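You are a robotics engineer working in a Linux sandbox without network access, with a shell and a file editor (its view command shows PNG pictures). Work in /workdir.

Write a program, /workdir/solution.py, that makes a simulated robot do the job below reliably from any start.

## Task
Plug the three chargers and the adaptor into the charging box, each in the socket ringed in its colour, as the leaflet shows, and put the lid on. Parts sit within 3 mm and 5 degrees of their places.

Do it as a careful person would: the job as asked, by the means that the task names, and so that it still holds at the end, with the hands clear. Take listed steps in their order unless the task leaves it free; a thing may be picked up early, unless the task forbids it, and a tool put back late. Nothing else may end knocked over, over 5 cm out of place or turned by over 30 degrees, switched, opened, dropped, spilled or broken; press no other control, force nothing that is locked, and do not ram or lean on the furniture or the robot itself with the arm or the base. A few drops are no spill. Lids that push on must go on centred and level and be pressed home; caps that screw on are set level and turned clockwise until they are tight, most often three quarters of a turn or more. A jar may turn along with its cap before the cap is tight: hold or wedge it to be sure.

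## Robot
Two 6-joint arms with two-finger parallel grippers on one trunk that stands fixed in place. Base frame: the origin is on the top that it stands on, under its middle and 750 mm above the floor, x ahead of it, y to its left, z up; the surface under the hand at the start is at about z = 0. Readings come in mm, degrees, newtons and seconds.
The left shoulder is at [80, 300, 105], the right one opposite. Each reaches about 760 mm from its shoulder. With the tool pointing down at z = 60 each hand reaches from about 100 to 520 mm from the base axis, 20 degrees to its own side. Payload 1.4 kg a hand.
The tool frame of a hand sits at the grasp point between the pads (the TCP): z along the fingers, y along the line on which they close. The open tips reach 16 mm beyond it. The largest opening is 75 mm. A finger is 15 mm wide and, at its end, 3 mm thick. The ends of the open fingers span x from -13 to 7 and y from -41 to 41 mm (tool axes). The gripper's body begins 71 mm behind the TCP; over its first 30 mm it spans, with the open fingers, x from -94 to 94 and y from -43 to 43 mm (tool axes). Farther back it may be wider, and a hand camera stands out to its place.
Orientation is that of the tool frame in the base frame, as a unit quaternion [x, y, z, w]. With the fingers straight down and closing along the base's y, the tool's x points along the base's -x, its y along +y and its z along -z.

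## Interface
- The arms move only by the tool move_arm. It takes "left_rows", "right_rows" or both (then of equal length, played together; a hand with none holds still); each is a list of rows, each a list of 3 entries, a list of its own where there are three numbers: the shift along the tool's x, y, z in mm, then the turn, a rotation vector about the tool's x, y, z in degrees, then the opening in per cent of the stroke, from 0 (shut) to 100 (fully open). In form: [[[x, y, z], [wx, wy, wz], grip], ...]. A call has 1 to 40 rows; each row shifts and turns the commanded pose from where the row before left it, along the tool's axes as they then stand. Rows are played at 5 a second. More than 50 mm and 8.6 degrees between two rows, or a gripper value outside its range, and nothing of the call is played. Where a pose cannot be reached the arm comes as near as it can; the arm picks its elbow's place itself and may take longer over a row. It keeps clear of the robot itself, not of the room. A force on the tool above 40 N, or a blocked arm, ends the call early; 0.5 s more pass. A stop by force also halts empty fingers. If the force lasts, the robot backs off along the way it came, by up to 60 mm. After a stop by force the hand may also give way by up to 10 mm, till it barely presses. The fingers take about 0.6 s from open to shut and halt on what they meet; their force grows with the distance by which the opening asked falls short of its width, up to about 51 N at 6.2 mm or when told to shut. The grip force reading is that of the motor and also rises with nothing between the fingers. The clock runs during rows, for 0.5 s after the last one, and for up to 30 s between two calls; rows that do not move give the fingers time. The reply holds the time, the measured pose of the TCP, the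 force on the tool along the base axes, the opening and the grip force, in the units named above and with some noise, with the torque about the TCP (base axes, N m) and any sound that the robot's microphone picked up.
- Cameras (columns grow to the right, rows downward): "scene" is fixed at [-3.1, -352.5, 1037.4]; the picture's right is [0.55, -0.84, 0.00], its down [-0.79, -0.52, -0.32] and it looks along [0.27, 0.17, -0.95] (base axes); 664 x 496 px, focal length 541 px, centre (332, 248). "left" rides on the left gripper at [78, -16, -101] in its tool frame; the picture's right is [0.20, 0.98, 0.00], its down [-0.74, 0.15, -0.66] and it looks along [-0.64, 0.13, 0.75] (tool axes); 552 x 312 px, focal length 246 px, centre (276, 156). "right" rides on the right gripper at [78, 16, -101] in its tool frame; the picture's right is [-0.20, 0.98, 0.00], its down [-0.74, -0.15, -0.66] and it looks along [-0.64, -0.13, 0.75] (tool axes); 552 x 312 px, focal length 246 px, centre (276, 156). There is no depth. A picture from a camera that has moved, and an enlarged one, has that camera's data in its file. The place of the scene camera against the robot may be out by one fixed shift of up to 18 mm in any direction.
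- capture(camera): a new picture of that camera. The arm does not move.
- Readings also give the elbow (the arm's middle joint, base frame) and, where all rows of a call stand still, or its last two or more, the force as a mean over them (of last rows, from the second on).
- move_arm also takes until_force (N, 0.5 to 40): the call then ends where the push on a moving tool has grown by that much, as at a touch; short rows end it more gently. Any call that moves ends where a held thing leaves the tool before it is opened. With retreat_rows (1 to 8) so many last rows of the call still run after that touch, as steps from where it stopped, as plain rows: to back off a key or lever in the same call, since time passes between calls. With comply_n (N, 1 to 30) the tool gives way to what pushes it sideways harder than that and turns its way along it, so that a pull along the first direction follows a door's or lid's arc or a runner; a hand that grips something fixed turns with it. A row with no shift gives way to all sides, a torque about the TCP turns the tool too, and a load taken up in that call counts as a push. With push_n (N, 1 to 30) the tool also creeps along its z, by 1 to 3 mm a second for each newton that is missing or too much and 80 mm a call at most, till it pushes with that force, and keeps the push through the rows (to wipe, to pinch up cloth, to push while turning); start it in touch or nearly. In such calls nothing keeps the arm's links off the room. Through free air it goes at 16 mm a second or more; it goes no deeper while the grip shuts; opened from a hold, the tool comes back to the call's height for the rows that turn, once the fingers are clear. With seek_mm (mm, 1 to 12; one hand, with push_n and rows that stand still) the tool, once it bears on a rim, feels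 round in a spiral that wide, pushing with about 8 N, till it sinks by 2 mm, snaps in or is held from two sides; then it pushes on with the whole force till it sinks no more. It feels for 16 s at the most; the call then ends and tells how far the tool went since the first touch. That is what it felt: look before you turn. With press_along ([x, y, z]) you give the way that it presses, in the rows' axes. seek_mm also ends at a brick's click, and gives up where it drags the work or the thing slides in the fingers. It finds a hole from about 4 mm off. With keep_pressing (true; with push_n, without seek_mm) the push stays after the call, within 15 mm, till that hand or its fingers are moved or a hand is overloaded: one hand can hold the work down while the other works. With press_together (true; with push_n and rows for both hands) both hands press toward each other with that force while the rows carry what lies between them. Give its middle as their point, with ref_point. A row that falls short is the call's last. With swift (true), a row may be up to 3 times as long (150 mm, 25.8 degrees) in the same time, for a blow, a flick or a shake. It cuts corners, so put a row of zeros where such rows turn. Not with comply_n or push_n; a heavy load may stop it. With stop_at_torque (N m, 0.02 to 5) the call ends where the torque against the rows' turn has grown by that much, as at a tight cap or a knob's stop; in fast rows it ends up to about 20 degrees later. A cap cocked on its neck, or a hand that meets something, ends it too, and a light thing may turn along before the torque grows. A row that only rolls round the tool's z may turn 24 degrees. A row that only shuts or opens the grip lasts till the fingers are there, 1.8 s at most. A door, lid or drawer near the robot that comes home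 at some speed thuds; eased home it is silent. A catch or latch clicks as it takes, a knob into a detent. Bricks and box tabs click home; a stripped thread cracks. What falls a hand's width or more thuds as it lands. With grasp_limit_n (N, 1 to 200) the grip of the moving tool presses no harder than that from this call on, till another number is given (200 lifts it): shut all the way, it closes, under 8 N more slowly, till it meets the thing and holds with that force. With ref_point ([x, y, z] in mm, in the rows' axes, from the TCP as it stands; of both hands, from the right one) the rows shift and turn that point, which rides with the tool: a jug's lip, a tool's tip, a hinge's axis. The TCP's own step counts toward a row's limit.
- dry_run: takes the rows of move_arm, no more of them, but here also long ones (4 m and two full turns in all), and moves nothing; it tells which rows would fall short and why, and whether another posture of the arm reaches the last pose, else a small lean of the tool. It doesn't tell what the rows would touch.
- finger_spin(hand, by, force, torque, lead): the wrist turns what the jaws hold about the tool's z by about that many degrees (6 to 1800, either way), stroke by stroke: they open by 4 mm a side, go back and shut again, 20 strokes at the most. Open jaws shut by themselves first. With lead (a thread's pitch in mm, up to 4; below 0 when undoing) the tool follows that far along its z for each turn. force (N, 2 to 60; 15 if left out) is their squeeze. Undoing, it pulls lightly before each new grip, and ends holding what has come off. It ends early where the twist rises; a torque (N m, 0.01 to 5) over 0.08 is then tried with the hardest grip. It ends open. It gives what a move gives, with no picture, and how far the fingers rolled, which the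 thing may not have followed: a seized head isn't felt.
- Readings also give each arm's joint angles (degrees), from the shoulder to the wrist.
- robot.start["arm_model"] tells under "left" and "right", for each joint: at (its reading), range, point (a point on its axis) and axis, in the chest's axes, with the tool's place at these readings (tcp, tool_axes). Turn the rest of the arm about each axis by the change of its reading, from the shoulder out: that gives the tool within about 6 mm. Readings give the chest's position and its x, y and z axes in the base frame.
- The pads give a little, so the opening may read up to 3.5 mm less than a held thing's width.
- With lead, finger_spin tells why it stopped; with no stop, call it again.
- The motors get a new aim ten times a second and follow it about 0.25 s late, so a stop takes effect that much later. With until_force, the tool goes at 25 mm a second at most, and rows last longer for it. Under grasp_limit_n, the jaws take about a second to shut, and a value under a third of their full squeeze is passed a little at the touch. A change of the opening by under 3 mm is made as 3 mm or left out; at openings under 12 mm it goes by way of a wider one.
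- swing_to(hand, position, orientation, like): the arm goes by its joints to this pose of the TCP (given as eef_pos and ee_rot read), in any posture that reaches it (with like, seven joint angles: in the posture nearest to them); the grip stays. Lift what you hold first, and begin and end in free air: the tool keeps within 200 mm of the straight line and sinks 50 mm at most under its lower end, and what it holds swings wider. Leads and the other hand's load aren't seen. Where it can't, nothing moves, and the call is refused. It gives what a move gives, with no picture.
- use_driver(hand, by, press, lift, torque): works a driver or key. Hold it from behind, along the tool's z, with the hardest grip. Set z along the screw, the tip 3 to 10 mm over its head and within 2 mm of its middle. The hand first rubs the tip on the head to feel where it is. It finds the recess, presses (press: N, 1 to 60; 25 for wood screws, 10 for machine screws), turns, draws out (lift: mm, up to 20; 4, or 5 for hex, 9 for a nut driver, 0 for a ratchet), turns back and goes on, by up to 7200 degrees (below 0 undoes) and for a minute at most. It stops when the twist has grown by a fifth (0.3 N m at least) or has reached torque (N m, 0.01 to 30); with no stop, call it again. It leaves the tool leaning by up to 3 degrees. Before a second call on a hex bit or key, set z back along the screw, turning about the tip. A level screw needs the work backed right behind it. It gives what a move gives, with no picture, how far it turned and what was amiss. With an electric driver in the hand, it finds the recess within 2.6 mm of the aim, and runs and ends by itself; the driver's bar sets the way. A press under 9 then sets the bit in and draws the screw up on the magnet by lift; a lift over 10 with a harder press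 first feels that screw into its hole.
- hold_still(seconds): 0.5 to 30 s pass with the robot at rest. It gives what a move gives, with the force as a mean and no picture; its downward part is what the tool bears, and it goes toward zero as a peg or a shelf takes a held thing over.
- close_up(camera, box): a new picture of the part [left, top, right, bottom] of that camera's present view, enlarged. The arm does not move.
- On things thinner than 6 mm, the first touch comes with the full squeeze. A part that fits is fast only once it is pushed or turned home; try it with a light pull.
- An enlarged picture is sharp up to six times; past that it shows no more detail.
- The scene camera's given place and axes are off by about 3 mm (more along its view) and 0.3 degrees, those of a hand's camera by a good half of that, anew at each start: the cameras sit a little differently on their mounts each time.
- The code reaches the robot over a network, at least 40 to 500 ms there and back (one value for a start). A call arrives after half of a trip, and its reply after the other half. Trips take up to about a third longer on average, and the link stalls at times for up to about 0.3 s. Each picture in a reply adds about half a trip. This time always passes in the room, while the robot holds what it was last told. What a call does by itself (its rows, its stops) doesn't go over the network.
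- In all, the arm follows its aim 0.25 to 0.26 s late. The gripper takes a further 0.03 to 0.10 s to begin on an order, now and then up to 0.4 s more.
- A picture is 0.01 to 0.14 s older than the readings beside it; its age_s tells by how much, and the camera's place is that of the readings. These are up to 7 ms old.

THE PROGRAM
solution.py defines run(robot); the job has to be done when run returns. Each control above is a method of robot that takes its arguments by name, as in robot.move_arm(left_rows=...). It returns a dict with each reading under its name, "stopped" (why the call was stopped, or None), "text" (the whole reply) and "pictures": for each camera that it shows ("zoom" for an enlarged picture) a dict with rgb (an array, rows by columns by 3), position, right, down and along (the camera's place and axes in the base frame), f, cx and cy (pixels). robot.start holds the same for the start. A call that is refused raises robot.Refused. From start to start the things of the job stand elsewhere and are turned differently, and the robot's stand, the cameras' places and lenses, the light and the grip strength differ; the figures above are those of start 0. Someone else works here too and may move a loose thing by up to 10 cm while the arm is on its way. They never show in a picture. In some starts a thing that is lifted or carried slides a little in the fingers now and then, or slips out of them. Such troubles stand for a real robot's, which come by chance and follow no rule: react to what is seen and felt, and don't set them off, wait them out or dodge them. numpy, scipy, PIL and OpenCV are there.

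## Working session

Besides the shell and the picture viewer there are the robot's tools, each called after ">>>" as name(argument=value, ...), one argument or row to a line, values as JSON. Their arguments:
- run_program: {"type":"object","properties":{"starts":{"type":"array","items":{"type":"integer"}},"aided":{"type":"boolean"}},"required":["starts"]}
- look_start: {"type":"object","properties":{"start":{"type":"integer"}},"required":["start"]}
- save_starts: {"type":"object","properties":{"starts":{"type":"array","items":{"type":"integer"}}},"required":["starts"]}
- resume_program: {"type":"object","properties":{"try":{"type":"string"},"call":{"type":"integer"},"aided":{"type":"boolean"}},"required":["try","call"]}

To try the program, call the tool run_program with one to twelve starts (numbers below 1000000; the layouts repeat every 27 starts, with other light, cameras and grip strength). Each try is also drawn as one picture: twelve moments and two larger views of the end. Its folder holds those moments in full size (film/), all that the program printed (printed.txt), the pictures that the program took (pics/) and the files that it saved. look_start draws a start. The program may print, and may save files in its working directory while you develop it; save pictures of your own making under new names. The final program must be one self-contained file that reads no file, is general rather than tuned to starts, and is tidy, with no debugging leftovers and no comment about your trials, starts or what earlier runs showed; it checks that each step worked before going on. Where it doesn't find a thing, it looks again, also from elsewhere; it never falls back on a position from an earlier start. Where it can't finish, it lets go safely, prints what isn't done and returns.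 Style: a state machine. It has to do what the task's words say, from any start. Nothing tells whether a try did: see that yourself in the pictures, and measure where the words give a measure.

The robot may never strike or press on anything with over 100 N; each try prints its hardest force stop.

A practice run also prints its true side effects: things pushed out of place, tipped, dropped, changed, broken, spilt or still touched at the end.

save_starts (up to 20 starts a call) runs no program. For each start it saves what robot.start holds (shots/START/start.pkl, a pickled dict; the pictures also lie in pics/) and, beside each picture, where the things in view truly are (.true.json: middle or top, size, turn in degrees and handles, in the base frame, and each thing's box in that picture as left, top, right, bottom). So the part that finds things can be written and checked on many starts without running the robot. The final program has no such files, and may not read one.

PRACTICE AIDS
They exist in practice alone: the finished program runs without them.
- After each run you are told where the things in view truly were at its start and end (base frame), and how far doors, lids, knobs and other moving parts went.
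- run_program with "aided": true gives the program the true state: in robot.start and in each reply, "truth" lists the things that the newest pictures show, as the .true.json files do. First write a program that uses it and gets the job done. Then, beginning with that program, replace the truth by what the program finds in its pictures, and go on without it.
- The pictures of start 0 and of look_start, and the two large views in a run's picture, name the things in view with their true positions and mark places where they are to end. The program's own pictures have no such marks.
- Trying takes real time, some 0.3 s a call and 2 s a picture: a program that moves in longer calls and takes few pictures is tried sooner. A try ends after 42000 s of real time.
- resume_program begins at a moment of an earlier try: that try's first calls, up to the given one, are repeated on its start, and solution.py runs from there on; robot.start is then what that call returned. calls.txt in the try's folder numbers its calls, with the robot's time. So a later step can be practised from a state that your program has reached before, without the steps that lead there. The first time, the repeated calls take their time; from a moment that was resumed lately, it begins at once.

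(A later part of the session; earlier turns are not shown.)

```bash
cd /workdir; grep -v -E "== (choose|withdraw)|settle|identify \w+ m(-|0.[0-2])" runs/058_start17/log.txt | sed -n '/^\[221\]/,/^\[242\]/p;/^\[284\]/,/^\[345\]/p' | cut -c1-150; echo ......;  grep -v -E "== (choose|withdraw)|settle|identify \w+ m(-|0.[0-2])" runs/058_start17/log.txt | sed -n '/^\[571\]/,/^\[609\]/p;/^\[687\]/,/^\[995\]/p' | cut -c1-150
```

```text
[221]   fit blue m-1.00 sh0.00 st0.00 li0.00 ha0.00 pin0/0.00 moved [0. 0. 0.] [0. 0. 0.] err [-0.6 -0.5 -0.4]
[221] !! SETBACK the blue part is not where it was
[225] == survey  t=642 real=711
[229]   identify blue m0.77 sh0.92 st0.90 li0.87 ha0.05 pin44/0.77 moved [ 1.4  1.7 -6.2] [15.4 -5.1 -2.1] err [ 3.4 -0.  -8.3]
[229] == inspect  t=648 real=728
[232]   identify blue m0.47 sh0.80 st0.81 li0.87 ha0.06 pin18/0.36 moved [0.2 2.3 8.5] [ -8.8 -12.3  -0.6] err [-0.2  0.4  0.2]
[233] == take blue right w34 tilt -26 q[ 45.  18.  16.  47. -26.  98.] t=666 real=748
[236]   fit blue m0.12 sh0.17 st0.75 li0.08 ha0.08 pin0/0.00 moved [ 1.5 -1.5  0.9] [-0.  -0.1 -1.1] err [ 1.5 -1.   1.1]
[238]    move {'until_force': 14} [-0.5 -0.1  2.5] [-0.2  0.6  0.2] []
[239]   fit blue m-1.00 sh0.00 st0.00 li0.00 ha0.00 pin0/0.00 moved [0. 0. 0.] [0. 0. 0.] err [-2.5 -3.  -1.9]
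[241]    move {} [-2.2 -1.7  9.9] [-0.6  0.9  0.2] []
[242] !! SETBACK the fingers did not close on the blue part
[284]   fit blue m-1.00 sh0.00 st0.00 li0.00 ha0.00 pin0/0.00 moved [0. 0. 0.] [0. 0. 0.] err [-0.8 -0.5 -2.3]
[284] !! SETBACK the blue part is not where it was
[288] == survey  t=874 real=992
[292]   identify blue m0.61 sh1.00 st0.78 li0.95 ha0.04 pin48/0.56 moved [ 0.1 -0.6  1. ] [-9.3  0.8 -3.4] err [ 2.4  1.2 -4.6]
[292] == inspect  t=880 real=1010
[295]   identify blue m0.63 sh0.89 st0.83 li0.78 ha0.05 pin31/0.61 moved [-0.8  0.8  1.7] [ 5.4 -2.1  2.8] err [ 1.3 -0.3 -0.2]
[295] == inspect  t=900 real=1055
[298]   fit box m0.68 sh0.63 st0.89 li0.93 moved [-7.8 13.9  0.4] [ 3.2  3.7 -3. ] err [-8.4 14.6  0.4]
[298]    cal [-23.  12.   3.  83. -18. -66.] pre [-2.1 -5.4 -0.3] [-3.2 -3.7  3. ]
[300]   fit box m0.77 sh0.84 st0.90 li0.95 moved [12.9  1.5  2.4] [ 0.2 -1.   0.1] err [12.4  2.2  2.4]
[300]    cal [-73. -13.  33.  64.  29. 112.] pre [-10.6  -0.8  -1.6] [-0.2  1.  -0.1]
[302]   fit box m0.71 sh0.64 st0.91 li0.94 moved [-0.4  4.  -0.7] [0.3 0.  0. ] err [-1.   4.6 -0.7]
[302]    cal [-40.   7.   3.  83.  -7.  83.] pre [ 0.3 -3.2  0.5] [-0.3 -0.  -0. ]
[304]   fit box m0.74 sh0.78 st0.89 li0.94 moved [-0.4  0.6 -1.1] [-0.1  0.2  0.2] err [-0.9  1.3 -1.1]
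[304]    cal [  -3.  -23.   37.   67.  -36. -110.] pre [ 0.1 -0.9  1.2] [ 0.1 -0.2 -0.2]
[306]   fit box m0.67 sh0.62 st0.88 li0.94 moved [-0.2 -1.1  0.2] [-0.4 -0.3 -0. ] err [-0.8 -0.4  0.2]
[306]    cal [ -22.   -7.   23.   71.  -17. -110.] pre [1.1 0.2 0. ] [0.4 0.3 0. ]
[308]   fit box m0.66 sh0.63 st0.88 li0.92 moved [ 0.1 -2.6 -1.2] [-0.4 -0.  -0.3] err [-0.5 -2.  -1.2]
[308]    cal [-60.  -5.   9.  80.  19. -56.] pre [-0.   1.   1.3] [0.4 0.  0.3]
[308]    errors [ 0.9 -0.3 -0.6 -4.3 -2.6 -2. ] [-22.3   5.2  -2.2] [ 0.6 -0.1  0. ] [-2.3 -0.2  0.1] res  [1.5 0.4]
[311]   identify blue m0.68 sh0.83 st0.86 li0.89 ha0.05 pin22/0.54 moved [-0.2 -0.5  0.1] [ 1.3 -0.9  0.4] err [1.4 0.3 2.2]
[312] == take blue left w34 tilt -8 q[-37.  48. -27.  60. -21. -15.] t=973 real=1144
[315]   fit blue m0.70 sh0.87 st0.86 li0.87 ha0.05 pin28/0.65 moved [-0.2 -0.7  0.1] [-0.   0.1  0. ] err [ 1.2 -0.4  2.3]
[317]    move {'until_force': 14} [0.4 1.1 1.7] [ 0.4  0.4 -0.1] []
[318]   fit blue m-0.14 sh0.73 st0.21 li0.47 ha0.14 pin12/0.01 moved [4.1 0.3 1.5] [-0. -0. -0.] err [-3.7 -8.1  6.8]
[320] !! SETBACK the fingers did not close on the blue part
[325] == inspect  t=1020 real=1191
[328]   identify blue m0.62 sh0.54 st0.93 li0.97 ha0.08 pin9/0.69 moved [-3.4 -1.   3.3] [-12.2   5.7  -1.5] err [-15.1   5.6   0.1]
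[329] == take blue left w26 tilt -11 q[-41.  50. -34.  64.  -7. -21.] t=1044 real=1218
[332]   fit blue m0.59 sh0.97 st0.71 li0.94 ha0.07 pin48/0.23 moved [-1.   1.   3.5] [-0.2  0.2 -0.9] err [-16.1   6.4   3.6]
[337]    move {'until_force': 14} [ 1.9 -0.3  1.9] [ 0.1  0.1 -0.3] []
[338]   fit blue m-0.12 sh0.88 st0.16 li0.70 ha0.29 pin34/0.01 moved [-0.5 -3.1  0.6] [-0.   0.   0.3] err [-16.6   7.4   5.2]
[340] !! SETBACK the left arm stays short of its aim
[344] == inspect  t=1076 real=1243
[348]   identify blue m0.68 sh0.88 st0.88 li0.79 ha0.08 pin32/0.64 moved [ 0.7  0.3 -1.3] [ 0.   0.1 -0.4] err [0.1 1.2 0.1]
[349] == take blue right w34 tilt -16 q[ 39.  32.  -4.  55. -15.  72.] t=1091 real=1273
[352]   fit blue m0.69 sh0.79 st0.89 li0.86 ha0.06 pin15/0.42 moved [ 1.9 -3.3  0. ] [-0.2  0.2 -0.9] err [ 2.  -2.   0.2]
[355]    move {'until_force': 14} [0.1 0.1 1.6] [0.  0.2 0. ] []
[356]   fit blue m0.65 sh0.62 st0.90 li0.88 ha0.07 pin4/0.00 moved [ 0.   0.8 -0.4] [-0.  -0.   0.2] err [ 2.  -1.2 -0.3]
[360]   held blue m0.70 sh0.70 st0.92 li0.85 ha0.00 pin1/0.00 moved [-0.7  0.4  0.4] [ 0.3 -0.3  0. ] err [ 2.  -1.5  0.3] true [394.0, -52.0, 36.0] 8
[360] == bring  t=1120 real=1291
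[361] == set_down table [ 380. -243.   13.] tilt -16 q[  6.  13.  22.  52.  16. -80.] t=1120 real=1301
[365] ## DROP blue to table row 10/24 from [ 375. -156.   90.] -> [315.0, -218.0, 17.0] tilt 90 yaw -79.0 [0.0, 34.0]
[365] !! SETBACK TEST
[369] !! SETBACK the blue part has slipped out
[374] == survey  t=1147 real=1318
[378]   identify blue m0.90 sh0.99 st0.89 li0.97 ha0.04 pin46/0.83 moved [ 1.  -0.1 -3.1] [-0.2  0.7  0.8] err [-0.1  0.3 -1.2]
[378] == inspect  t=1152 real=1330
[381]   fit holder m0.46 sh0.41 st0.89 li0.57 moved [-0.4  1.1  1.2] [-0.1  0.2 -0.1] err [ 0.2 -0.   0.2]
[382]   identify blue m0.78 sh0.92 st0.84 li0.97 ha0.08 pin36/0.73 moved [ 0.1  0.2 -0.1] [-0.3 -0.3 -1.7] err [0.6 0.3 0.6]
[383] == take blue right w26 tilt -12 q[ 18.   4.  33.  54. -12. 100.] t=1166 real=1349
[386]   fit blue m0.71 sh0.77 st0.90 li0.87 ha0.05 pin19/0.74 moved [-0.6 -1.3  0.4] [ 0.1 -0.2 -0.6] err [ 0.1 -1.   1. ]
[390]    move {'until_force': 14} [ 1.1  0.  -0.1] [ 0.1 -0.1  0.3] []
[391]   fit blue m0.51 sh0.64 st0.76 li0.82 ha0.09 pin15/0.63 moved [ 0.9 -0.5 -0. ] [ 0.1  0.  -0. ] err [ 1.  -1.5  1. ]
[394]   held blue m0.62 sh0.64 st0.84 li0.87 ha0.00 pin15/0.61 moved [ 0.2 -0.7 -0.2] [ 0.  -0.3 -0.2] err [ 1.1 -2.5  0.7] true [316.0, -218.0, 48.0]
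[394] == bring  t=1189 real=1362
[395] == set_down table [ 380. -223.   17.] tilt -12 q[ 12.  14.  21.  52.  12. -75.] t=1189 real=1370
[397]   held blue m0.49 sh0.62 st0.68 li0.90 ha0.00 pin15/0.52 moved [-0.2  0.6 -0.1] [0.  0.1 0. ] err [ 0.4 -0.1  1.3] true [380.0, -231.0, 57.0] 90
[397]   held blue m0.49 sh0.62 st0.73 li0.79 ha0.00 pin17/0.67 moved [-0.4 -0.4  1.9] [ 3.9 -0.5 -0.3] err [ 0.1 -1.1  2.9] true [380.0, -231.0, 57.0]
[399]    move {'until_force': 8} [1.2 1.9 6.3] [-0.5  1.5  0.2] []
[402] == inspect  t=1212 real=1390
[405]   fit holder m0.56 sh0.36 st0.93 li0.87 moved [-1.1  0.  -1.6] [-0.7 -0.2 -0.2] err [-0.9 -0.  -1.4]
[406]   identify blue m0.97 sh1.00 st0.92 li0.97 ha0.08 pin48/0.84 moved [ 1.   1.  -0.5] [-0.   0.7 -2.9] err [ 1.3 -0.9 -0.6]
[407] == take blue right w26 tilt 36 q[-14.  27.  21.  53.  35.  75.] t=1224 real=1405
[410]   fit blue m0.76 sh0.92 st0.90 li0.89 ha0.08 pin37/0.74 moved [-2.2  1.8 -0.2] [ 0.1  0.2 -0.3] err [-0.9  0.8 -0.8]
[413]    move {'until_force': 14} [0.3 0.3 1.2] [-0.1 -0.1  0. ] []
[414]   fit blue m0.78 sh0.92 st0.91 li0.93 ha0.09 pin37/0.74 moved [ 0.7 -0.6  0.8] [ 0.1  0.3 -0.3] err [-0.2  0.3  0.1]
[419]   held blue m0.76 sh0.76 st0.93 li0.92 ha0.00 pin37/0.84 moved [ 0.1 -1.   0.2] [-0.1 -0.5 -0.8] err [-1.   0.   0.9] true [382.0, -230.0, 45.0]
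[419] == bring  t=1246 real=1419
[420] == set_down holder [ 229. -154.   26.] tilt -54 q[ 70. -29.  63.  31. -50.  62.] t=1246 real=1422
[422]   fit holder m0.45 sh0.37 st0.74 li0.91 moved [-0.4 -0.5  2. ] [-0.3  0.1  0.3] err [-1.2 -0.5  0.6]
[424]   held blue m0.59 sh0.75 st0.74 li0.93 ha0.00 pin37/0.64 moved [-0.7  0.3  1. ] [0.4 0.1 0.6] err [1.3 1.2 2. ] true [223.0, -157.0, 68.0] 1
[425]   fit holder m0.38 sh0.50 st0.80 li0.00 moved [1.8 0.9 1.2] [ 0.1 -0.3 -0.3] err [0.6 0.4 1.8]
[430]    move {'until_force': 6} [-0.3  0.   1.6] [-0.6  0.4  0.2] []
[431]    move {'until_force': 6} [-0.2 -0.3  0.7] [-0.8  0.2  0.2] []
[432]    move {'until_force': 8} [-0.5 -0.4  4.3] [-1.   1.2  0.4] []
[435] == inspect  t=1277 real=1454
[439]   fit holder m0.59 sh0.73 st0.81 li0.81 moved [ 0.6 -1.2  1.3] [-0.1  0.2  0.3] err [ 1.1 -0.8  3.1]
[440]   identify blue m0.70 sh0.69 st0.93 li0.88 ha0.05 pin0/0.00 moved [-0.4 -0.5 -1.7] [ 0.1  1.  -1.4] err [ 0.1 -0.9 -0.2]
[441] == take blue left w34 tilt -19 q[-67.  46. -36.  67.  -7.  25.] t=1290 real=1467
[444]   fit blue m0.68 sh0.69 st0.91 li0.87 ha0.04 pin0/0.00 moved [-0.7  0.2  1.7] [-0.   0.2 -1.4] err [-0.6 -0.7  1.5]
[448]    move {'until_force': 14} [ 1.4 -2.6  0.1] [0.4 0.1 0.1] []
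[449]   fit blue m0.67 sh0.65 st0.91 li0.87 ha0.05 pin0/0.00 moved [0.5 0.  1.3] [-0.   0.  -0.6] err [-0.1 -0.7  2.8]
[452]   held blue m0.62 sh0.78 st0.77 li0.91 ha0.00 pin19/0.36 moved [-0.5 -0.  -0.1] [-0.   0.1 -0.5] err [-0.2 -1.2  3.4] true [231.0, -154.0, 75.0]
[452] == bring  t=1314 real=1483
[453] == insert socket [269. 169.  34.] tilt -18 q[-32.  -6.  34.  52.  11. -29.] t=1314 real=1486
[455]   held blue m0.65 sh0.75 st0.84 li0.86 ha0.00 pin19/0.59 moved [ 0.1 -0.3 -0.1] [ 0.2  0.1 -0.3] err [ 0.   1.8 -0.9] true [269.0, 164.0, 115.0]
[455]   fit box m0.58 sh0.37 st0.91 li0.94 moved [-1.7  0.4 -0.6] [ 0.1  0.2 -0.8] err [-0.3  2.1 -0.6]
[458]   held blue m0.64 sh0.71 st0.83 li0.88 ha0.00 pin19/0.55 moved [ 0.1 -0.3 -0.1] [-0.1  0.1 -0.1] err [-0.9  0.7 -0.6] true [270.0, 169.0, 84.0] 
[458]   fit box m0.58 sh0.35 st0.95 li0.88 moved [-0.5 -1.1  0.1] [-0.1  0.1 -0.1] err [-0.8  1.  -0.5]
[461]   held blue m0.63 sh0.71 st0.80 li0.92 ha0.00 pin19/0.66 moved [-0.2 -0.4 -0.2] [-0.   0.2  0. ] err [-1.2  0.3 -0.7] true [270.0, 167.0, 73.0] 
[461]   fit box m0.56 sh0.31 st0.94 li0.90 moved [-0.6 -0.6  0.2] [ 0.  -0.2 -0.4] err [-1.4  0.5 -0.4]
[464]   held blue m0.64 sh0.81 st0.79 li0.90 ha0.00 pin19/0.46 moved [ 0.3 -0.3 -0.5] [-0.1  0.1 -0.5] err [-0.6 -0.3 -0.5] true [270.0, 168.0, 66.0] 
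[464]   fit box m0.55 sh0.29 st0.93 li0.93 moved [ 0.5 -0.2  0.5] [-0.1 -0.1  0.1] err [-0.8  0.3  0.1]
[468]    move {'until_force': 10} [ 0.  -1.1  7.2] [-0.6  0.  -0.8] []
[469]   held blue m0.61 sh0.58 st0.87 li0.84 ha0.00 pin0/0.00 moved [-0.9 -0.8  0.7] [ 0.1  0.1 -0.2] err [-1.9 -0.2  0.7] true [270.0, 167.0, 48.0] 1
[469]   fit box m0.45 sh0.18 st0.89 li0.96 moved [ 0.3  0.2 -0.5] [-0.   0.   0.1] err [-0.6  0.4 -0.4]
[469] == push_home  t=1341 real=1519
[471]    move {} [-1.4  0.8 12.9] [-0.2 -0.1 -0.3] []
[472]    move {} [ 0.8  0.9 17.2] [-1.3  0.  -0.7] ['heard: snap']
[476] == check_plug  t=1354 real=1535
[477]   fit blue m0.67 sh0.69 st0.96 li0.87 ha0.35 pin0/0.00 moved [-0.4  0.6  0.4] [-0.5  0.4 -0.2] err [-1.5  1.2 -0.2]
[477] == next_part  t=1354 real=1536
[477] == inspect  t=1354 real=1539
[481]   fit holder m0.41 sh0.33 st0.67 li0.97 moved [-2.8  0.9 -1.1] [ 0.1 -0.1 -0.1] err [-1.7  0.1  2. ]
[482]   identify black m0.58 sh0.99 st0.73 li0.97 ha0.33 pin48/0.61 moved [ 0.6 -0.6  0.4] [-0.7  0.4  1.8] err [ 0.1 -1.5 -2.3]
[483] == take black right w40 tilt -11 q[70. -6. 44. 43. -7. 45.] t=1368 real=1557
[486]   fit black m0.71 sh0.98 st0.89 li0.88 ha0.26 pin48/0.87 moved [0.3 2.3 1.6] [0.3 0.3 0.2] err [ 0.4  0.9 -0.8]
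[488]    move {'until_force': 14} [0.4 0.  1. ] [-0.2 -0.1 -0.2] []
[489]   fit black m0.62 sh0.94 st0.81 li0.86 ha0.24 pin48/0.78 moved [-0.2 -0.   0.5] [ 0.1 -0.1  0. ] err [ 0.3  0.8 -0.3]
[493]   held black m0.53 sh0.84 st0.68 li0.87 ha0.00 pin48/0.72 moved [0.1 0.5 0.4] [-0.1 -0.2  0.2] err [ 1.3  1.7 -0.7] true [123.0, -90.0, 47.0] 91
[493]   held black m0.61 sh0.91 st0.73 li0.89 ha0.00 pin48/0.77 moved [0.1 0.6 1.3] [-0.8  1.3 -0.2] err [ 1.3  1.7 -0.2] true [123.0, -90.0, 47.0] 91
[493] == bring  t=1388 real=1570
[494] == set_down table [ 380. -219.   17.] tilt -14 q[ 10.  15.  20.  56. -13. 103.] t=1388 real=1577
[498] ## DROP black to table row 13/26 from [ 280. -124.  116.] -> [263.0, -77.0, 17.0] tilt 90 yaw -86.0 [0.0, 34.0]
[498] !! SETBACK TEST
[502] !! SETBACK the black part has slipped out
[507] == survey  t=1416 real=1594
[516]   identify black m0.66 sh0.99 st0.90 li0.91 ha0.50 pin48/0.87 moved [-0.4 -0.7  2. ] [ 0.2  0.4 -0.1] err [ 0.2  0.6 -3. ]
[516] == inspect  t=1421 real=1655
[519]   fit holder m0.43 sh0.31 st0.85 li0.70 moved [ 1.4  0.5 -0.1] [ 0.1 -0.1 -0.1] err [-0.3  0.6  1.8]
[520]   identify black m0.65 sh1.00 st0.86 li0.97 ha0.89 pin48/0.88 moved [-0.5  0.1 -1.9] [ 0.9 -0.6  1.5] err [-0.8  0.8 -2.1]
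[520] !! SETBACK the black part cannot be taken where it lies
[524] == survey  t=1504 real=1721
[533]   identify black m0.66 sh0.99 st0.89 li0.91 ha0.50 pin48/0.87 moved [-0.4 -0.7  2.1] [ 0.2  0.4 -0.1] err [ 0.2  0.6 -2.9]
[533] == inspect  t=1510 real=1776
[536]   fit holder m0.60 sh0.45 st0.89 li0.92 moved [-1.5 -0.3 -1.4] [-0.  -0.1  0.2] err [-1.8  0.3  0.4]
[537]   identify black m0.82 sh1.00 st0.92 li0.99 ha0.79 pin48/0.93 moved [ 0.3  0.1 -0.3] [ 0.1 -0.   0.1] err [-1.7  0.9 -1.7]
[537] !! SETBACK the black part cannot be taken where it lies
[541] == survey  t=1594 real=1841
[550]   identify black m0.66 sh0.99 st0.89 li0.91 ha0.50 pin48/0.86 moved [-0.4 -0.7  2.1] [ 0.2  0.4 -0.1] err [ 0.2  0.6 -2.8]
[550] == inspect  t=1599 real=1895
[553]   fit holder m0.68 sh0.57 st0.89 li0.97 moved [ 1.3 -0.1 -0.6] [ 0.2 -0.1  0.1] err [-0.5  0.2 -0.2]
[554]   identify black m0.84 sh1.00 st0.94 li0.97 ha0.82 pin48/0.93 moved [ 0.2 -0.2 -0.7] [-0.2  0.1 -0.1] err [-0.5  0.5 -1.4]
[554] !! SETBACK the black part cannot be taken where it lies
[558] == survey  t=1682 real=1962
[567]   identify black m0.66 sh0.99 st0.89 li0.91 ha0.50 pin48/0.87 moved [-0.3 -0.7  1.6] [ 0.2  0.4 -0.1] err [ 0.3  0.6 -3.3]
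[567] == inspect  t=1687 real=2020
[570]   fit holder m0.57 sh0.51 st0.78 li0.98 moved [ 0.6 -0.1 -1.1] [ 0.5  0.  -0. ] err [ 0.1  0.1 -1.3]
[571]   identify black m0.66 sh0.99 st0.84 li0.77 ha0.28 pin48/0.88 moved [ 1.  -0.3 -1.2] [-0.7  0.6 -0.8] err [ 1.4  0.3 -3.3]
[571] !! SETBACK the black part cannot be taken where it lies
[575] == survey  t=1776 real=2091
[584]   identify black m0.66 sh0.99 st0.90 li0.91 ha0.51 pin48/0.87 moved [-0.4 -0.7  2.2] [ 0.2  0.4 -0.1] err [ 0.1  0.6 -2.8]
[584] == inspect  t=1782 real=2148
[587]   fit holder m0.31 sh0.23 st0.87 li0.41 moved [-1.7  0.7  0.3] [ 0.   0.2 -0. ] err [-1.6  0.8 -1. ]
[588]   identify black m0.54 sh0.99 st0.74 li0.98 ha0.54 pin48/0.67 moved [-0.7  1.2 -2.7] [-4.2 -1.   0.2] err [-3.   8.5 -0.3]
[589] == take black right w34 tilt -8 q[33.  3. 39. 28. 17. 38.] t=1834 real=2219
[592]   fit black m0.01 sh0.74 st0.30 li0.84 ha0.65 pin48/0.50 moved [ 1.   0.4 -0. ] [-0.   0.   1.2] err [-2.   9.2 -0.3]
[592] !! SETBACK the black part is not where it was
[596] == survey  t=1881 real=2232
[605]   identify black m0.54 sh0.99 st0.88 li0.86 ha0.54 pin48/0.87 moved [ 0.4  0.  -1.4] [-0.2  0.1 -0.1] err [ 0.8  0.9 -5.2]
[605] == inspect  t=1886 real=2288
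[608]   fit holder m0.62 sh0.51 st0.86 li0.95 moved [ 1.  -0.   0.9] [-0.3 -0.2  0.1] err [-0.6  0.8 -0.1]
[609]   identify black m0.82 sh1.00 st0.93 li0.97 ha0.77 pin48/0.91 moved [-0.5  0.2  0.8] [-0.2  0.  -2.5] err [-0.4  1.2 -1.7]
[609] !! SETBACK the black part cannot be taken where it lies
[613] == survey  t=1975 real=2354
[622]   identify black m0.58 sh0.99 st0.86 li0.88 ha0.52 pin48/0.86 moved [ 2.1  0.  -3.2] [-0.2  0.1  0.7] err [ 0.1  0.9 -2.6]
[622] == inspect  t=1980 real=2409
[625]   fit holder m0.63 sh0.46 st0.90 li0.97 moved [-0.8 -1.  -1. ] [-0.4 -0.  -0.1] err [-1.4 -0.2 -1.1]
[626]   identify black m0.82 sh1.00 st0.94 li0.98 ha0.86 pin48/0.91 moved [ 0.2 -0.4 -0.8] [-0.   0.   0.8] err [-0.9  0.6 -1.9]
[626] !! SETBACK the black part cannot be taken where it lies
[630] == survey  t=2068 real=2480
[639]   identify black m0.53 sh0.99 st0.87 li0.84 ha0.48 pin48/0.86 moved [ 1.5  0.2 -5. ] [1.1 1.1 0.4] err [  2.2   1.2 -10.1]
[639] == inspect  t=2073 real=2536
[642]   fit holder m0.62 sh0.52 st0.87 li0.94 moved [0.7 0.6 0.9] [ 0.  -0.1  0. ] err [-0.7  0.4 -0.2]
[643]   identify black m0.81 sh1.00 st0.92 li0.96 ha0.76 pin48/0.90 moved [-0.1 -0.3 -0.4] [-0.5  0.  -0.2] err [-0.4  0.9 -0.9]
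[643] !! SETBACK the black part cannot be taken where it lies
[647] == survey  t=2162 real=2611
[656]   identify black m0.51 sh0.99 st0.87 li0.72 ha0.52 pin48/0.86 moved [-0.4  0.2 -4.8] [-0.2 -0.2  0.5] err [ 1.   1.  -6.1]
[656] == inspect  t=2168 real=2672
[659]   fit holder m0.39 sh0.29 st0.66 li0.99 moved [ 0.  -0.2  0.3] [ 0.3 -0.  -0.4] err [-0.7  0.2  0. ]
[660]   identify black m0.38 sh0.88 st0.64 li0.83 ha0.41 pin48/0.64 moved [-0.2  1.2 -2.5] [9.1 2.9 2. ] err [ 1.   4.  -6.9]
[662]   identify black m0.39 sh1.00 st0.57 li0.98 ha0.49 pin48/0.68 moved [-1.6 -0.4  0.6] [-4.1  3.6  1.7] err [-2.3  5.1  6.9]
[666]   identify black m0.38 sh0.56 st0.73 li0.88 ha0.39 pin41/0.92 moved [ 0.5  0.2 -1.1] [ 3.7 -0.3  0.4] err [-39.4 213.7  48.6]
[669]   fit holder m0.53 sh0.32 st0.87 li0.96 moved [ 0.5 -2.3  0.1] [-0.1  0.   0.6] err [-0.2 -2.1  0.2]
[670]   identify black m0.79 sh0.98 st0.88 li0.97 ha0.49 pin48/0.82 moved [-0.6 -0.1  0.6] [-0.2  0.2  0.3] err [-0.1 -1.4 -0.6]
[670] !! SETBACK the black part cannot be taken where it lies
[674] == survey  t=2299 real=2804
[683]   identify black m0.57 sh1.00 st0.88 li0.89 ha0.51 pin48/0.88 moved [-0.  -0.  -3.3] [-0.2 -9.7 -0.2] err [12.   1.4  5.5]
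[683] == inspect  t=2307 real=2859
[686]   fit holder m0.64 sh0.45 st0.92 li0.97 moved [ 1.8  1.1 -1.3] [ 0.6  0.1 -0.2] err [ 1.6 -1.1 -1.1]
[687]   identify black m0.82 sh1.00 st0.95 li0.98 ha0.93 pin48/0.95 moved [-0.1  0.4  0.8] [-0.3  0.8 -0.5] err [ 0.  -0.5 -0.1]
[687] !! SETBACK the black part cannot be taken where it lies
[691] == survey  t=2386 real=2919
[700]   identify black m0.57 sh0.99 st0.86 li0.88 ha0.52 pin48/0.85 moved [ 2.1  0.  -3.2] [-0.2  0.1  0.7] err [ 0.1  0.9 -2.6]
[700] == inspect  t=2393 real=2967
[703]   fit holder m0.39 sh0.29 st0.86 li0.60 moved [-2.5  1.8  1.4] [-0.2  0.4 -0. ] err [-1.   0.8  0.2]
[704]   identify black m0.44 sh0.93 st0.70 li0.98 ha0.54 pin44/0.63 moved [-0.5  1.6 -4.4] [-1.  -1.3 -2.6] err [-2.1  6.8  2.7]
[707]   identify black m0.41 sh0.48 st0.75 li0.98 ha0.24 pin0/0.00 moved [1.1 0.8 1.5] [-0.9  0.5 -1.9] err [-179.9 -138.4   20.1]
[708]   identify black m0.44 sh0.98 st0.71 li0.99 ha0.60 pin46/0.60 moved [ 0.2 -0.9 -2.9] [-12.8  -2.6   1.9] err [-3.   8.7 -3.1]
[713]   fit holder m0.42 sh0.30 st0.70 li0.98 moved [ 3.9  0.1 -1.6] [-0.1  0.2 -0.4] err [ 3.   0.9 -1.4]
[714]   identify black m0.30 sh0.98 st0.60 li0.72 ha0.44 pin48/0.67 moved [-0.5 -0.7  0.2] [-0.1  0.2  1. ] err [0.  0.8 0.4]
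[717]   identify black m0.36 sh0.91 st0.62 li0.97 ha0.66 pin48/0.58 moved [ 1.   1.9 -4. ] [-4.   1.9 -1.8] err [ 6.2 14.4 -5.1]
[721] !! SETBACK the black part is not where it was
[725] == survey  t=2498 real=3061
[752] == scout  t=2551 real=3145
[764]   identify black m0.30 sh0.72 st0.65 li0.96 ha0.35 pin0/0.00 moved [-0.5 -0.2  3.2] [ 2.6  4.2 -4.3] err [-175.9  291.1   13.4]
[791]   identify black m0.30 sh0.51 st0.73 li0.97 ha0.81 pin0/0.00 moved [-1.4 -5.  -0.6] [-18.4   4.4   2.8] err [ 12.9 195.   28. ]
[816]   identify black m0.33 sh0.60 st0.72 li0.97 ha0.41 pin0/0.00 moved [-0.   0.2  0.3] [-0.1  0.3 -0. ] err [-185.2 -133.3   24.7]
[818]   identify black m0.34 sh0.62 st0.67 li0.95 ha0.39 pin0/0.00 moved [-0.4  0.2  1.1] [-0.2  0.3  2. ] err [   7.2 -192.3    8.7]
[825]   identify black m0.32 sh0.59 st0.58 li0.95 ha0.51 pin48/0.68 moved [0.2 0.7 1.4] [-2.   3.  -3.3] err [-27.6 222.7  55.8]
[834]   identify black m0.37 sh0.49 st0.78 li0.98 ha0.99 pin0/0.00 moved [-0.  -0.5 -2.4] [ 0.6  0.9 -0.4] err [ -3.4 196.8  38.3]
[835]   identify black m0.33 sh0.98 st0.58 li0.96 ha0.74 pin48/0.83 moved [-0.3 -0.  -0.3] [ 0.4  0.  -1.2] err [-20.2 264.1  38. ]
[847]    move {} [0.7 0.4 0.2] [ 0.1  0.2 -0.1] ['the right upper arm leant on something, up to 11 N', 'stopped in row 13 (right hand): the arm was bl
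[847] !! SETBACK the right arm was stopped in row 13 (right hand): the arm was blocked; the commanded pose is now the measured one
[851] == survey  t=2890 real=3542
[878] == scout  t=2946 real=3631
[882]   identify black m0.49 sh0.52 st0.85 li0.98 ha0.30 pin0/0.00 moved [-0.9 -0.2  0.1] [-1.8  2.7 -1.8] err [  -0.6 -170.2    9. ]
[883]   identify black m0.37 sh0.59 st0.74 li0.93 ha0.86 pin0/0.00 moved [-0.7 -1.3 -0.1] [-4.4  2.  -1.7] err [ -3.1 204.1  41.7]
[884]   identify black m0.39 sh0.54 st0.76 li0.98 ha0.88 pin0/0.00 moved [ 0.3  1.2 -3. ] [ 2.   0.1 -0.8] err [ -2.6 188.9  36.7]
[886]   identify black m0.32 sh0.69 st0.67 li0.94 ha0.88 pin0/0.00 moved [ 0.8  0.7 -0.1] [ 0. -1. -1.] err [ -2.4 205.2  36.7]
[887]   identify black m0.37 sh0.61 st0.72 li0.97 ha0.88 pin0/0.00 moved [ 0.7  0.4 -3.9] [ 1.6 -0.1  2.3] err [ -2.3 191.5  31.9]
[887] == inspect  t=2977 real=3698
[891]   fit holder m0.48 sh0.41 st0.88 li0.69 moved [ 0.  -4.3  2.6] [-0.3  0.1  0.4] err [ 3.  -3.3  1.3]
[898]   identify black m0.30 sh0.42 st0.87 li0.90 ha0.44 pin0/0.00 moved [-11.4  -0.1  -1.7] [-0.8 -2.4  1.5] err [  20.9 -204.3   -2.2]
[900]   fit holder m0.42 sh0.13 st0.92 li0.99 moved [0.1 1.5 0.4] [-0.1 -0.1 -0.2] err [ 3.1 -1.8  1.6]
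[906]   identify black m0.31 sh0.69 st0.63 li0.93 ha0.41 pin0/0.00 moved [1.3 0.3 0. ] [-0.3  1.6  3.8] err [  -9.4 -175.4   17.8]
[907] !! SETBACK the black part is not where it was
[911] == survey  t=3084 real=3774
[928]   identify black m0.34 sh0.88 st0.68 li0.88 ha0.29 pin48/0.81 moved [-0.1 -9.3 -5.5] [  3.9 -11.4  -5.4] err [-25.3 257.   51.4]
[938] == scout  t=3144 real=3867
[984]   identify black m0.40 sh0.53 st0.73 li0.98 ha0.33 pin0/0.00 moved [ 0.4 -1.2 -0.8] [-7.2 -0.9 -1.1] err [-190.   290.8   -2.7]
[989] == inspect  t=3313 real=4115
[990] !! SETBACK the left arm finds no place to look from
[994] == inspect  t=3362 real=4137
[995] !! SETBACK the left arm finds no place to look from
[999] == inspect  t=3380 real=4159
[1000] !! SETBACK the left arm finds no place to look from
[1004] == inspect  t=3398 real=4180
[1005] !! SETBACK the left arm finds no place to look from
[1009] == inspect  t=3416 real=4201
[1010] !! SETBACK the left arm finds no place to look from
[1014] == inspect  t=3434 real=4223
[1015] !! SETBACK the left arm finds no place to look from
[1015] Giving up: the left arm finds no place to look from.
[1015] == put_back  t=3446 real=4230
[1019] == lay_down  t=3452 real=4234
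[1019] == finish  t=3452 real=4234
[1020] == report  t=3457 real=4237
[1020] Not done: the black part, the pink part, the grey part, the lid part.
......
[571]   identify black m0.66 sh0.99 st0.84 li0.77 ha0.28 pin48/0.88 moved [ 1.  -0.3 -1.2] [-0.7  0.6 -0.8] err [ 1.4  0.3 -3.3]
[571] !! SETBACK the black part cannot be taken where it lies
[575] == survey  t=1776 real=2091
[584]   identify black m0.66 sh0.99 st0.90 li0.91 ha0.51 pin48/0.87 moved [-0.4 -0.7  2.2] [ 0.2  0.4 -0.1] err [ 0.1  0.6 -2.8]
[584] == inspect  t=1782 real=2148
[587]   fit holder m0.31 sh0.23 st0.87 li0.41 moved [-1.7  0.7  0.3] [ 0.   0.2 -0. ] err [-1.6  0.8 -1. ]
[588]   identify black m0.54 sh0.99 st0.74 li0.98 ha0.54 pin48/0.67 moved [-0.7  1.2 -2.7] [-4.2 -1.   0.2] err [-3.   8.5 -0.3]
[589] == take black right w34 tilt -8 q[33.  3. 39. 28. 17. 38.] t=1834 real=2219
[592]   fit black m0.01 sh0.74 st0.30 li0.84 ha0.65 pin48/0.50 moved [ 1.   0.4 -0. ] [-0.   0.   1.2] err [-2.   9.2 -0.3]
[592] !! SETBACK the black part is not where it was
[596] == survey  t=1881 real=2232
[605]   identify black m0.54 sh0.99 st0.88 li0.86 ha0.54 pin48/0.87 moved [ 0.4  0.  -1.4] [-0.2  0.1 -0.1] err [ 0.8  0.9 -5.2]
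[605] == inspect  t=1886 real=2288
[608]   fit holder m0.62 sh0.51 st0.86 li0.95 moved [ 1.  -0.   0.9] [-0.3 -0.2  0.1] err [-0.6  0.8 -0.1]
[609]   identify black m0.82 sh1.00 st0.93 li0.97 ha0.77 pin48/0.91 moved [-0.5  0.2  0.8] [-0.2  0.  -2.5] err [-0.4  1.2 -1.7]
[687]   identify black m0.82 sh1.00 st0.95 li0.98 ha0.93 pin48/0.95 moved [-0.1  0.4  0.8] [-0.3  0.8 -0.5] err [ 0.  -0.5 -0.1]
[687] !! SETBACK the black part cannot be taken where it lies
[691] == survey  t=2386 real=2919
[700]   identify black m0.57 sh0.99 st0.86 li0.88 ha0.52 pin48/0.85 moved [ 2.1  0.  -3.2] [-0.2  0.1  0.7] err [ 0.1  0.9 -2.6]
[700] == inspect  t=2393 real=2967
[703]   fit holder m0.39 sh0.29 st0.86 li0.60 moved [-2.5  1.8  1.4] [-0.2  0.4 -0. ] err [-1.   0.8  0.2]
[704]   identify black m0.44 sh0.93 st0.70 li0.98 ha0.54 pin44/0.63 moved [-0.5  1.6 -4.4] [-1.  -1.3 -2.6] err [-2.1  6.8  2.7]
[707]   identify black m0.41 sh0.48 st0.75 li0.98 ha0.24 pin0/0.00 moved [1.1 0.8 1.5] [-0.9  0.5 -1.9] err [-179.9 -138.4   20.1]
[708]   identify black m0.44 sh0.98 st0.71 li0.99 ha0.60 pin46/0.60 moved [ 0.2 -0.9 -2.9] [-12.8  -2.6   1.9] err [-3.   8.7 -3.1]
[713]   fit holder m0.42 sh0.30 st0.70 li0.98 moved [ 3.9  0.1 -1.6] [-0.1  0.2 -0.4] err [ 3.   0.9 -1.4]
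[714]   identify black m0.30 sh0.98 st0.60 li0.72 ha0.44 pin48/0.67 moved [-0.5 -0.7  0.2] [-0.1  0.2  1. ] err [0.  0.8 0.4]
[717]   identify black m0.36 sh0.91 st0.62 li0.97 ha0.66 pin48/0.58 moved [ 1.   1.9 -4. ] [-4.   1.9 -1.8] err [ 6.2 14.4 -5.1]
[721] !! SETBACK the black part is not where it was
[725] == survey  t=2498 real=3061
[752] == scout  t=2551 real=3145
[764]   identify black m0.30 sh0.72 st0.65 li0.96 ha0.35 pin0/0.00 moved [-0.5 -0.2  3.2] [ 2.6  4.2 -4.3] err [-175.9  291.1   13.4]
[791]   identify black m0.30 sh0.51 st0.73 li0.97 ha0.81 pin0/0.00 moved [-1.4 -5.  -0.6] [-18.4   4.4   2.8] err [ 12.9 195.   28. ]
[816]   identify black m0.33 sh0.60 st0.72 li0.97 ha0.41 pin0/0.00 moved [-0.   0.2  0.3] [-0.1  0.3 -0. ] err [-185.2 -133.3   24.7]
[818]   identify black m0.34 sh0.62 st0.67 li0.95 ha0.39 pin0/0.00 moved [-0.4  0.2  1.1] [-0.2  0.3  2. ] err [   7.2 -192.3    8.7]
[825]   identify black m0.32 sh0.59 st0.58 li0.95 ha0.51 pin48/0.68 moved [0.2 0.7 1.4] [-2.   3.  -3.3] err [-27.6 222.7  55.8]
[834]   identify black m0.37 sh0.49 st0.78 li0.98 ha0.99 pin0/0.00 moved [-0.  -0.5 -2.4] [ 0.6  0.9 -0.4] err [ -3.4 196.8  38.3]
[835]   identify black m0.33 sh0.98 st0.58 li0.96 ha0.74 pin48/0.83 moved [-0.3 -0.  -0.3] [ 0.4  0.  -1.2] err [-20.2 264.1  38. ]
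[847]    move {} [0.7 0.4 0.2] [ 0.1  0.2 -0.1] ['the right upper arm leant on something, up to 11 N', 'stopped in row 13 (right hand): the arm was bl
[847] !! SETBACK the right arm was stopped in row 13 (right hand): the arm was blocked; the commanded pose is now the measured one
[851] == survey  t=2890 real=3542
[878] == scout  t=2946 real=3631
[882]   identify black m0.49 sh0.52 st0.85 li0.98 ha0.30 pin0/0.00 moved [-0.9 -0.2  0.1] [-1.8  2.7 -1.8] err [  -0.6 -170.2    9. ]
[883]   identify black m0.37 sh0.59 st0.74 li0.93 ha0.86 pin0/0.00 moved [-0.7 -1.3 -0.1] [-4.4  2.  -1.7] err [ -3.1 204.1  41.7]
[884]   identify black m0.39 sh0.54 st0.76 li0.98 ha0.88 pin0/0.00 moved [ 0.3  1.2 -3. ] [ 2.   0.1 -0.8] err [ -2.6 188.9  36.7]
[886]   identify black m0.32 sh0.69 st0.67 li0.94 ha0.88 pin0/0.00 moved [ 0.8  0.7 -0.1] [ 0. -1. -1.] err [ -2.4 205.2  36.7]
[887]   identify black m0.37 sh0.61 st0.72 li0.97 ha0.88 pin0/0.00 moved [ 0.7  0.4 -3.9] [ 1.6 -0.1  2.3] err [ -2.3 191.5  31.9]
[887] == inspect  t=2977 real=3698
[891]   fit holder m0.48 sh0.41 st0.88 li0.69 moved [ 0.  -4.3  2.6] [-0.3  0.1  0.4] err [ 3.  -3.3  1.3]
[898]   identify black m0.30 sh0.42 st0.87 li0.90 ha0.44 pin0/0.00 moved [-11.4  -0.1  -1.7] [-0.8 -2.4  1.5] err [  20.9 -204.3   -2.2]
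[900]   fit holder m0.42 sh0.13 st0.92 li0.99 moved [0.1 1.5 0.4] [-0.1 -0.1 -0.2] err [ 3.1 -1.8  1.6]
[906]   identify black m0.31 sh0.69 st0.63 li0.93 ha0.41 pin0/0.00 moved [1.3 0.3 0. ] [-0.3  1.6  3.8] err [  -9.4 -175.4   17.8]
[907] !! SETBACK the black part is not where it was
[911] == survey  t=3084 real=3774
[928]   identify black m0.34 sh0.88 st0.68 li0.88 ha0.29 pin48/0.81 moved [-0.1 -9.3 -5.5] [  3.9 -11.4  -5.4] err [-25.3 257.   51.4]
[938] == scout  t=3144 real=3867
[984]   identify black m0.40 sh0.53 st0.73 li0.98 ha0.33 pin0/0.00 moved [ 0.4 -1.2 -0.8] [-7.2 -0.9 -1.1] err [-190.   290.8   -2.7]
[989] == inspect  t=3313 real=4115
[990] !! SETBACK the left arm finds no place to look from
[994] == inspect  t=3362 real=4137
[995] !! SETBACK the left arm finds no place to look from
```

```bash
cd /workdir && wc -l src/*.py && cat build.sh
```

```text
   174 src/10_geometry.py
   120 src/30_kinematics.py
   103 src/35_things.py
   208 src/40_arm.py
   311 src/50_vision.py
   338 src/55_eyes.py
   385 src/60_planning.py
   672 src/70_job.py
  2311 total
#!/bin/bash
cd /workdir; cat src/[0-9]*.py > dev/sol.py; cat dev/sol.py "$@" > solution.py; python3 -m py_compile solution.py
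```

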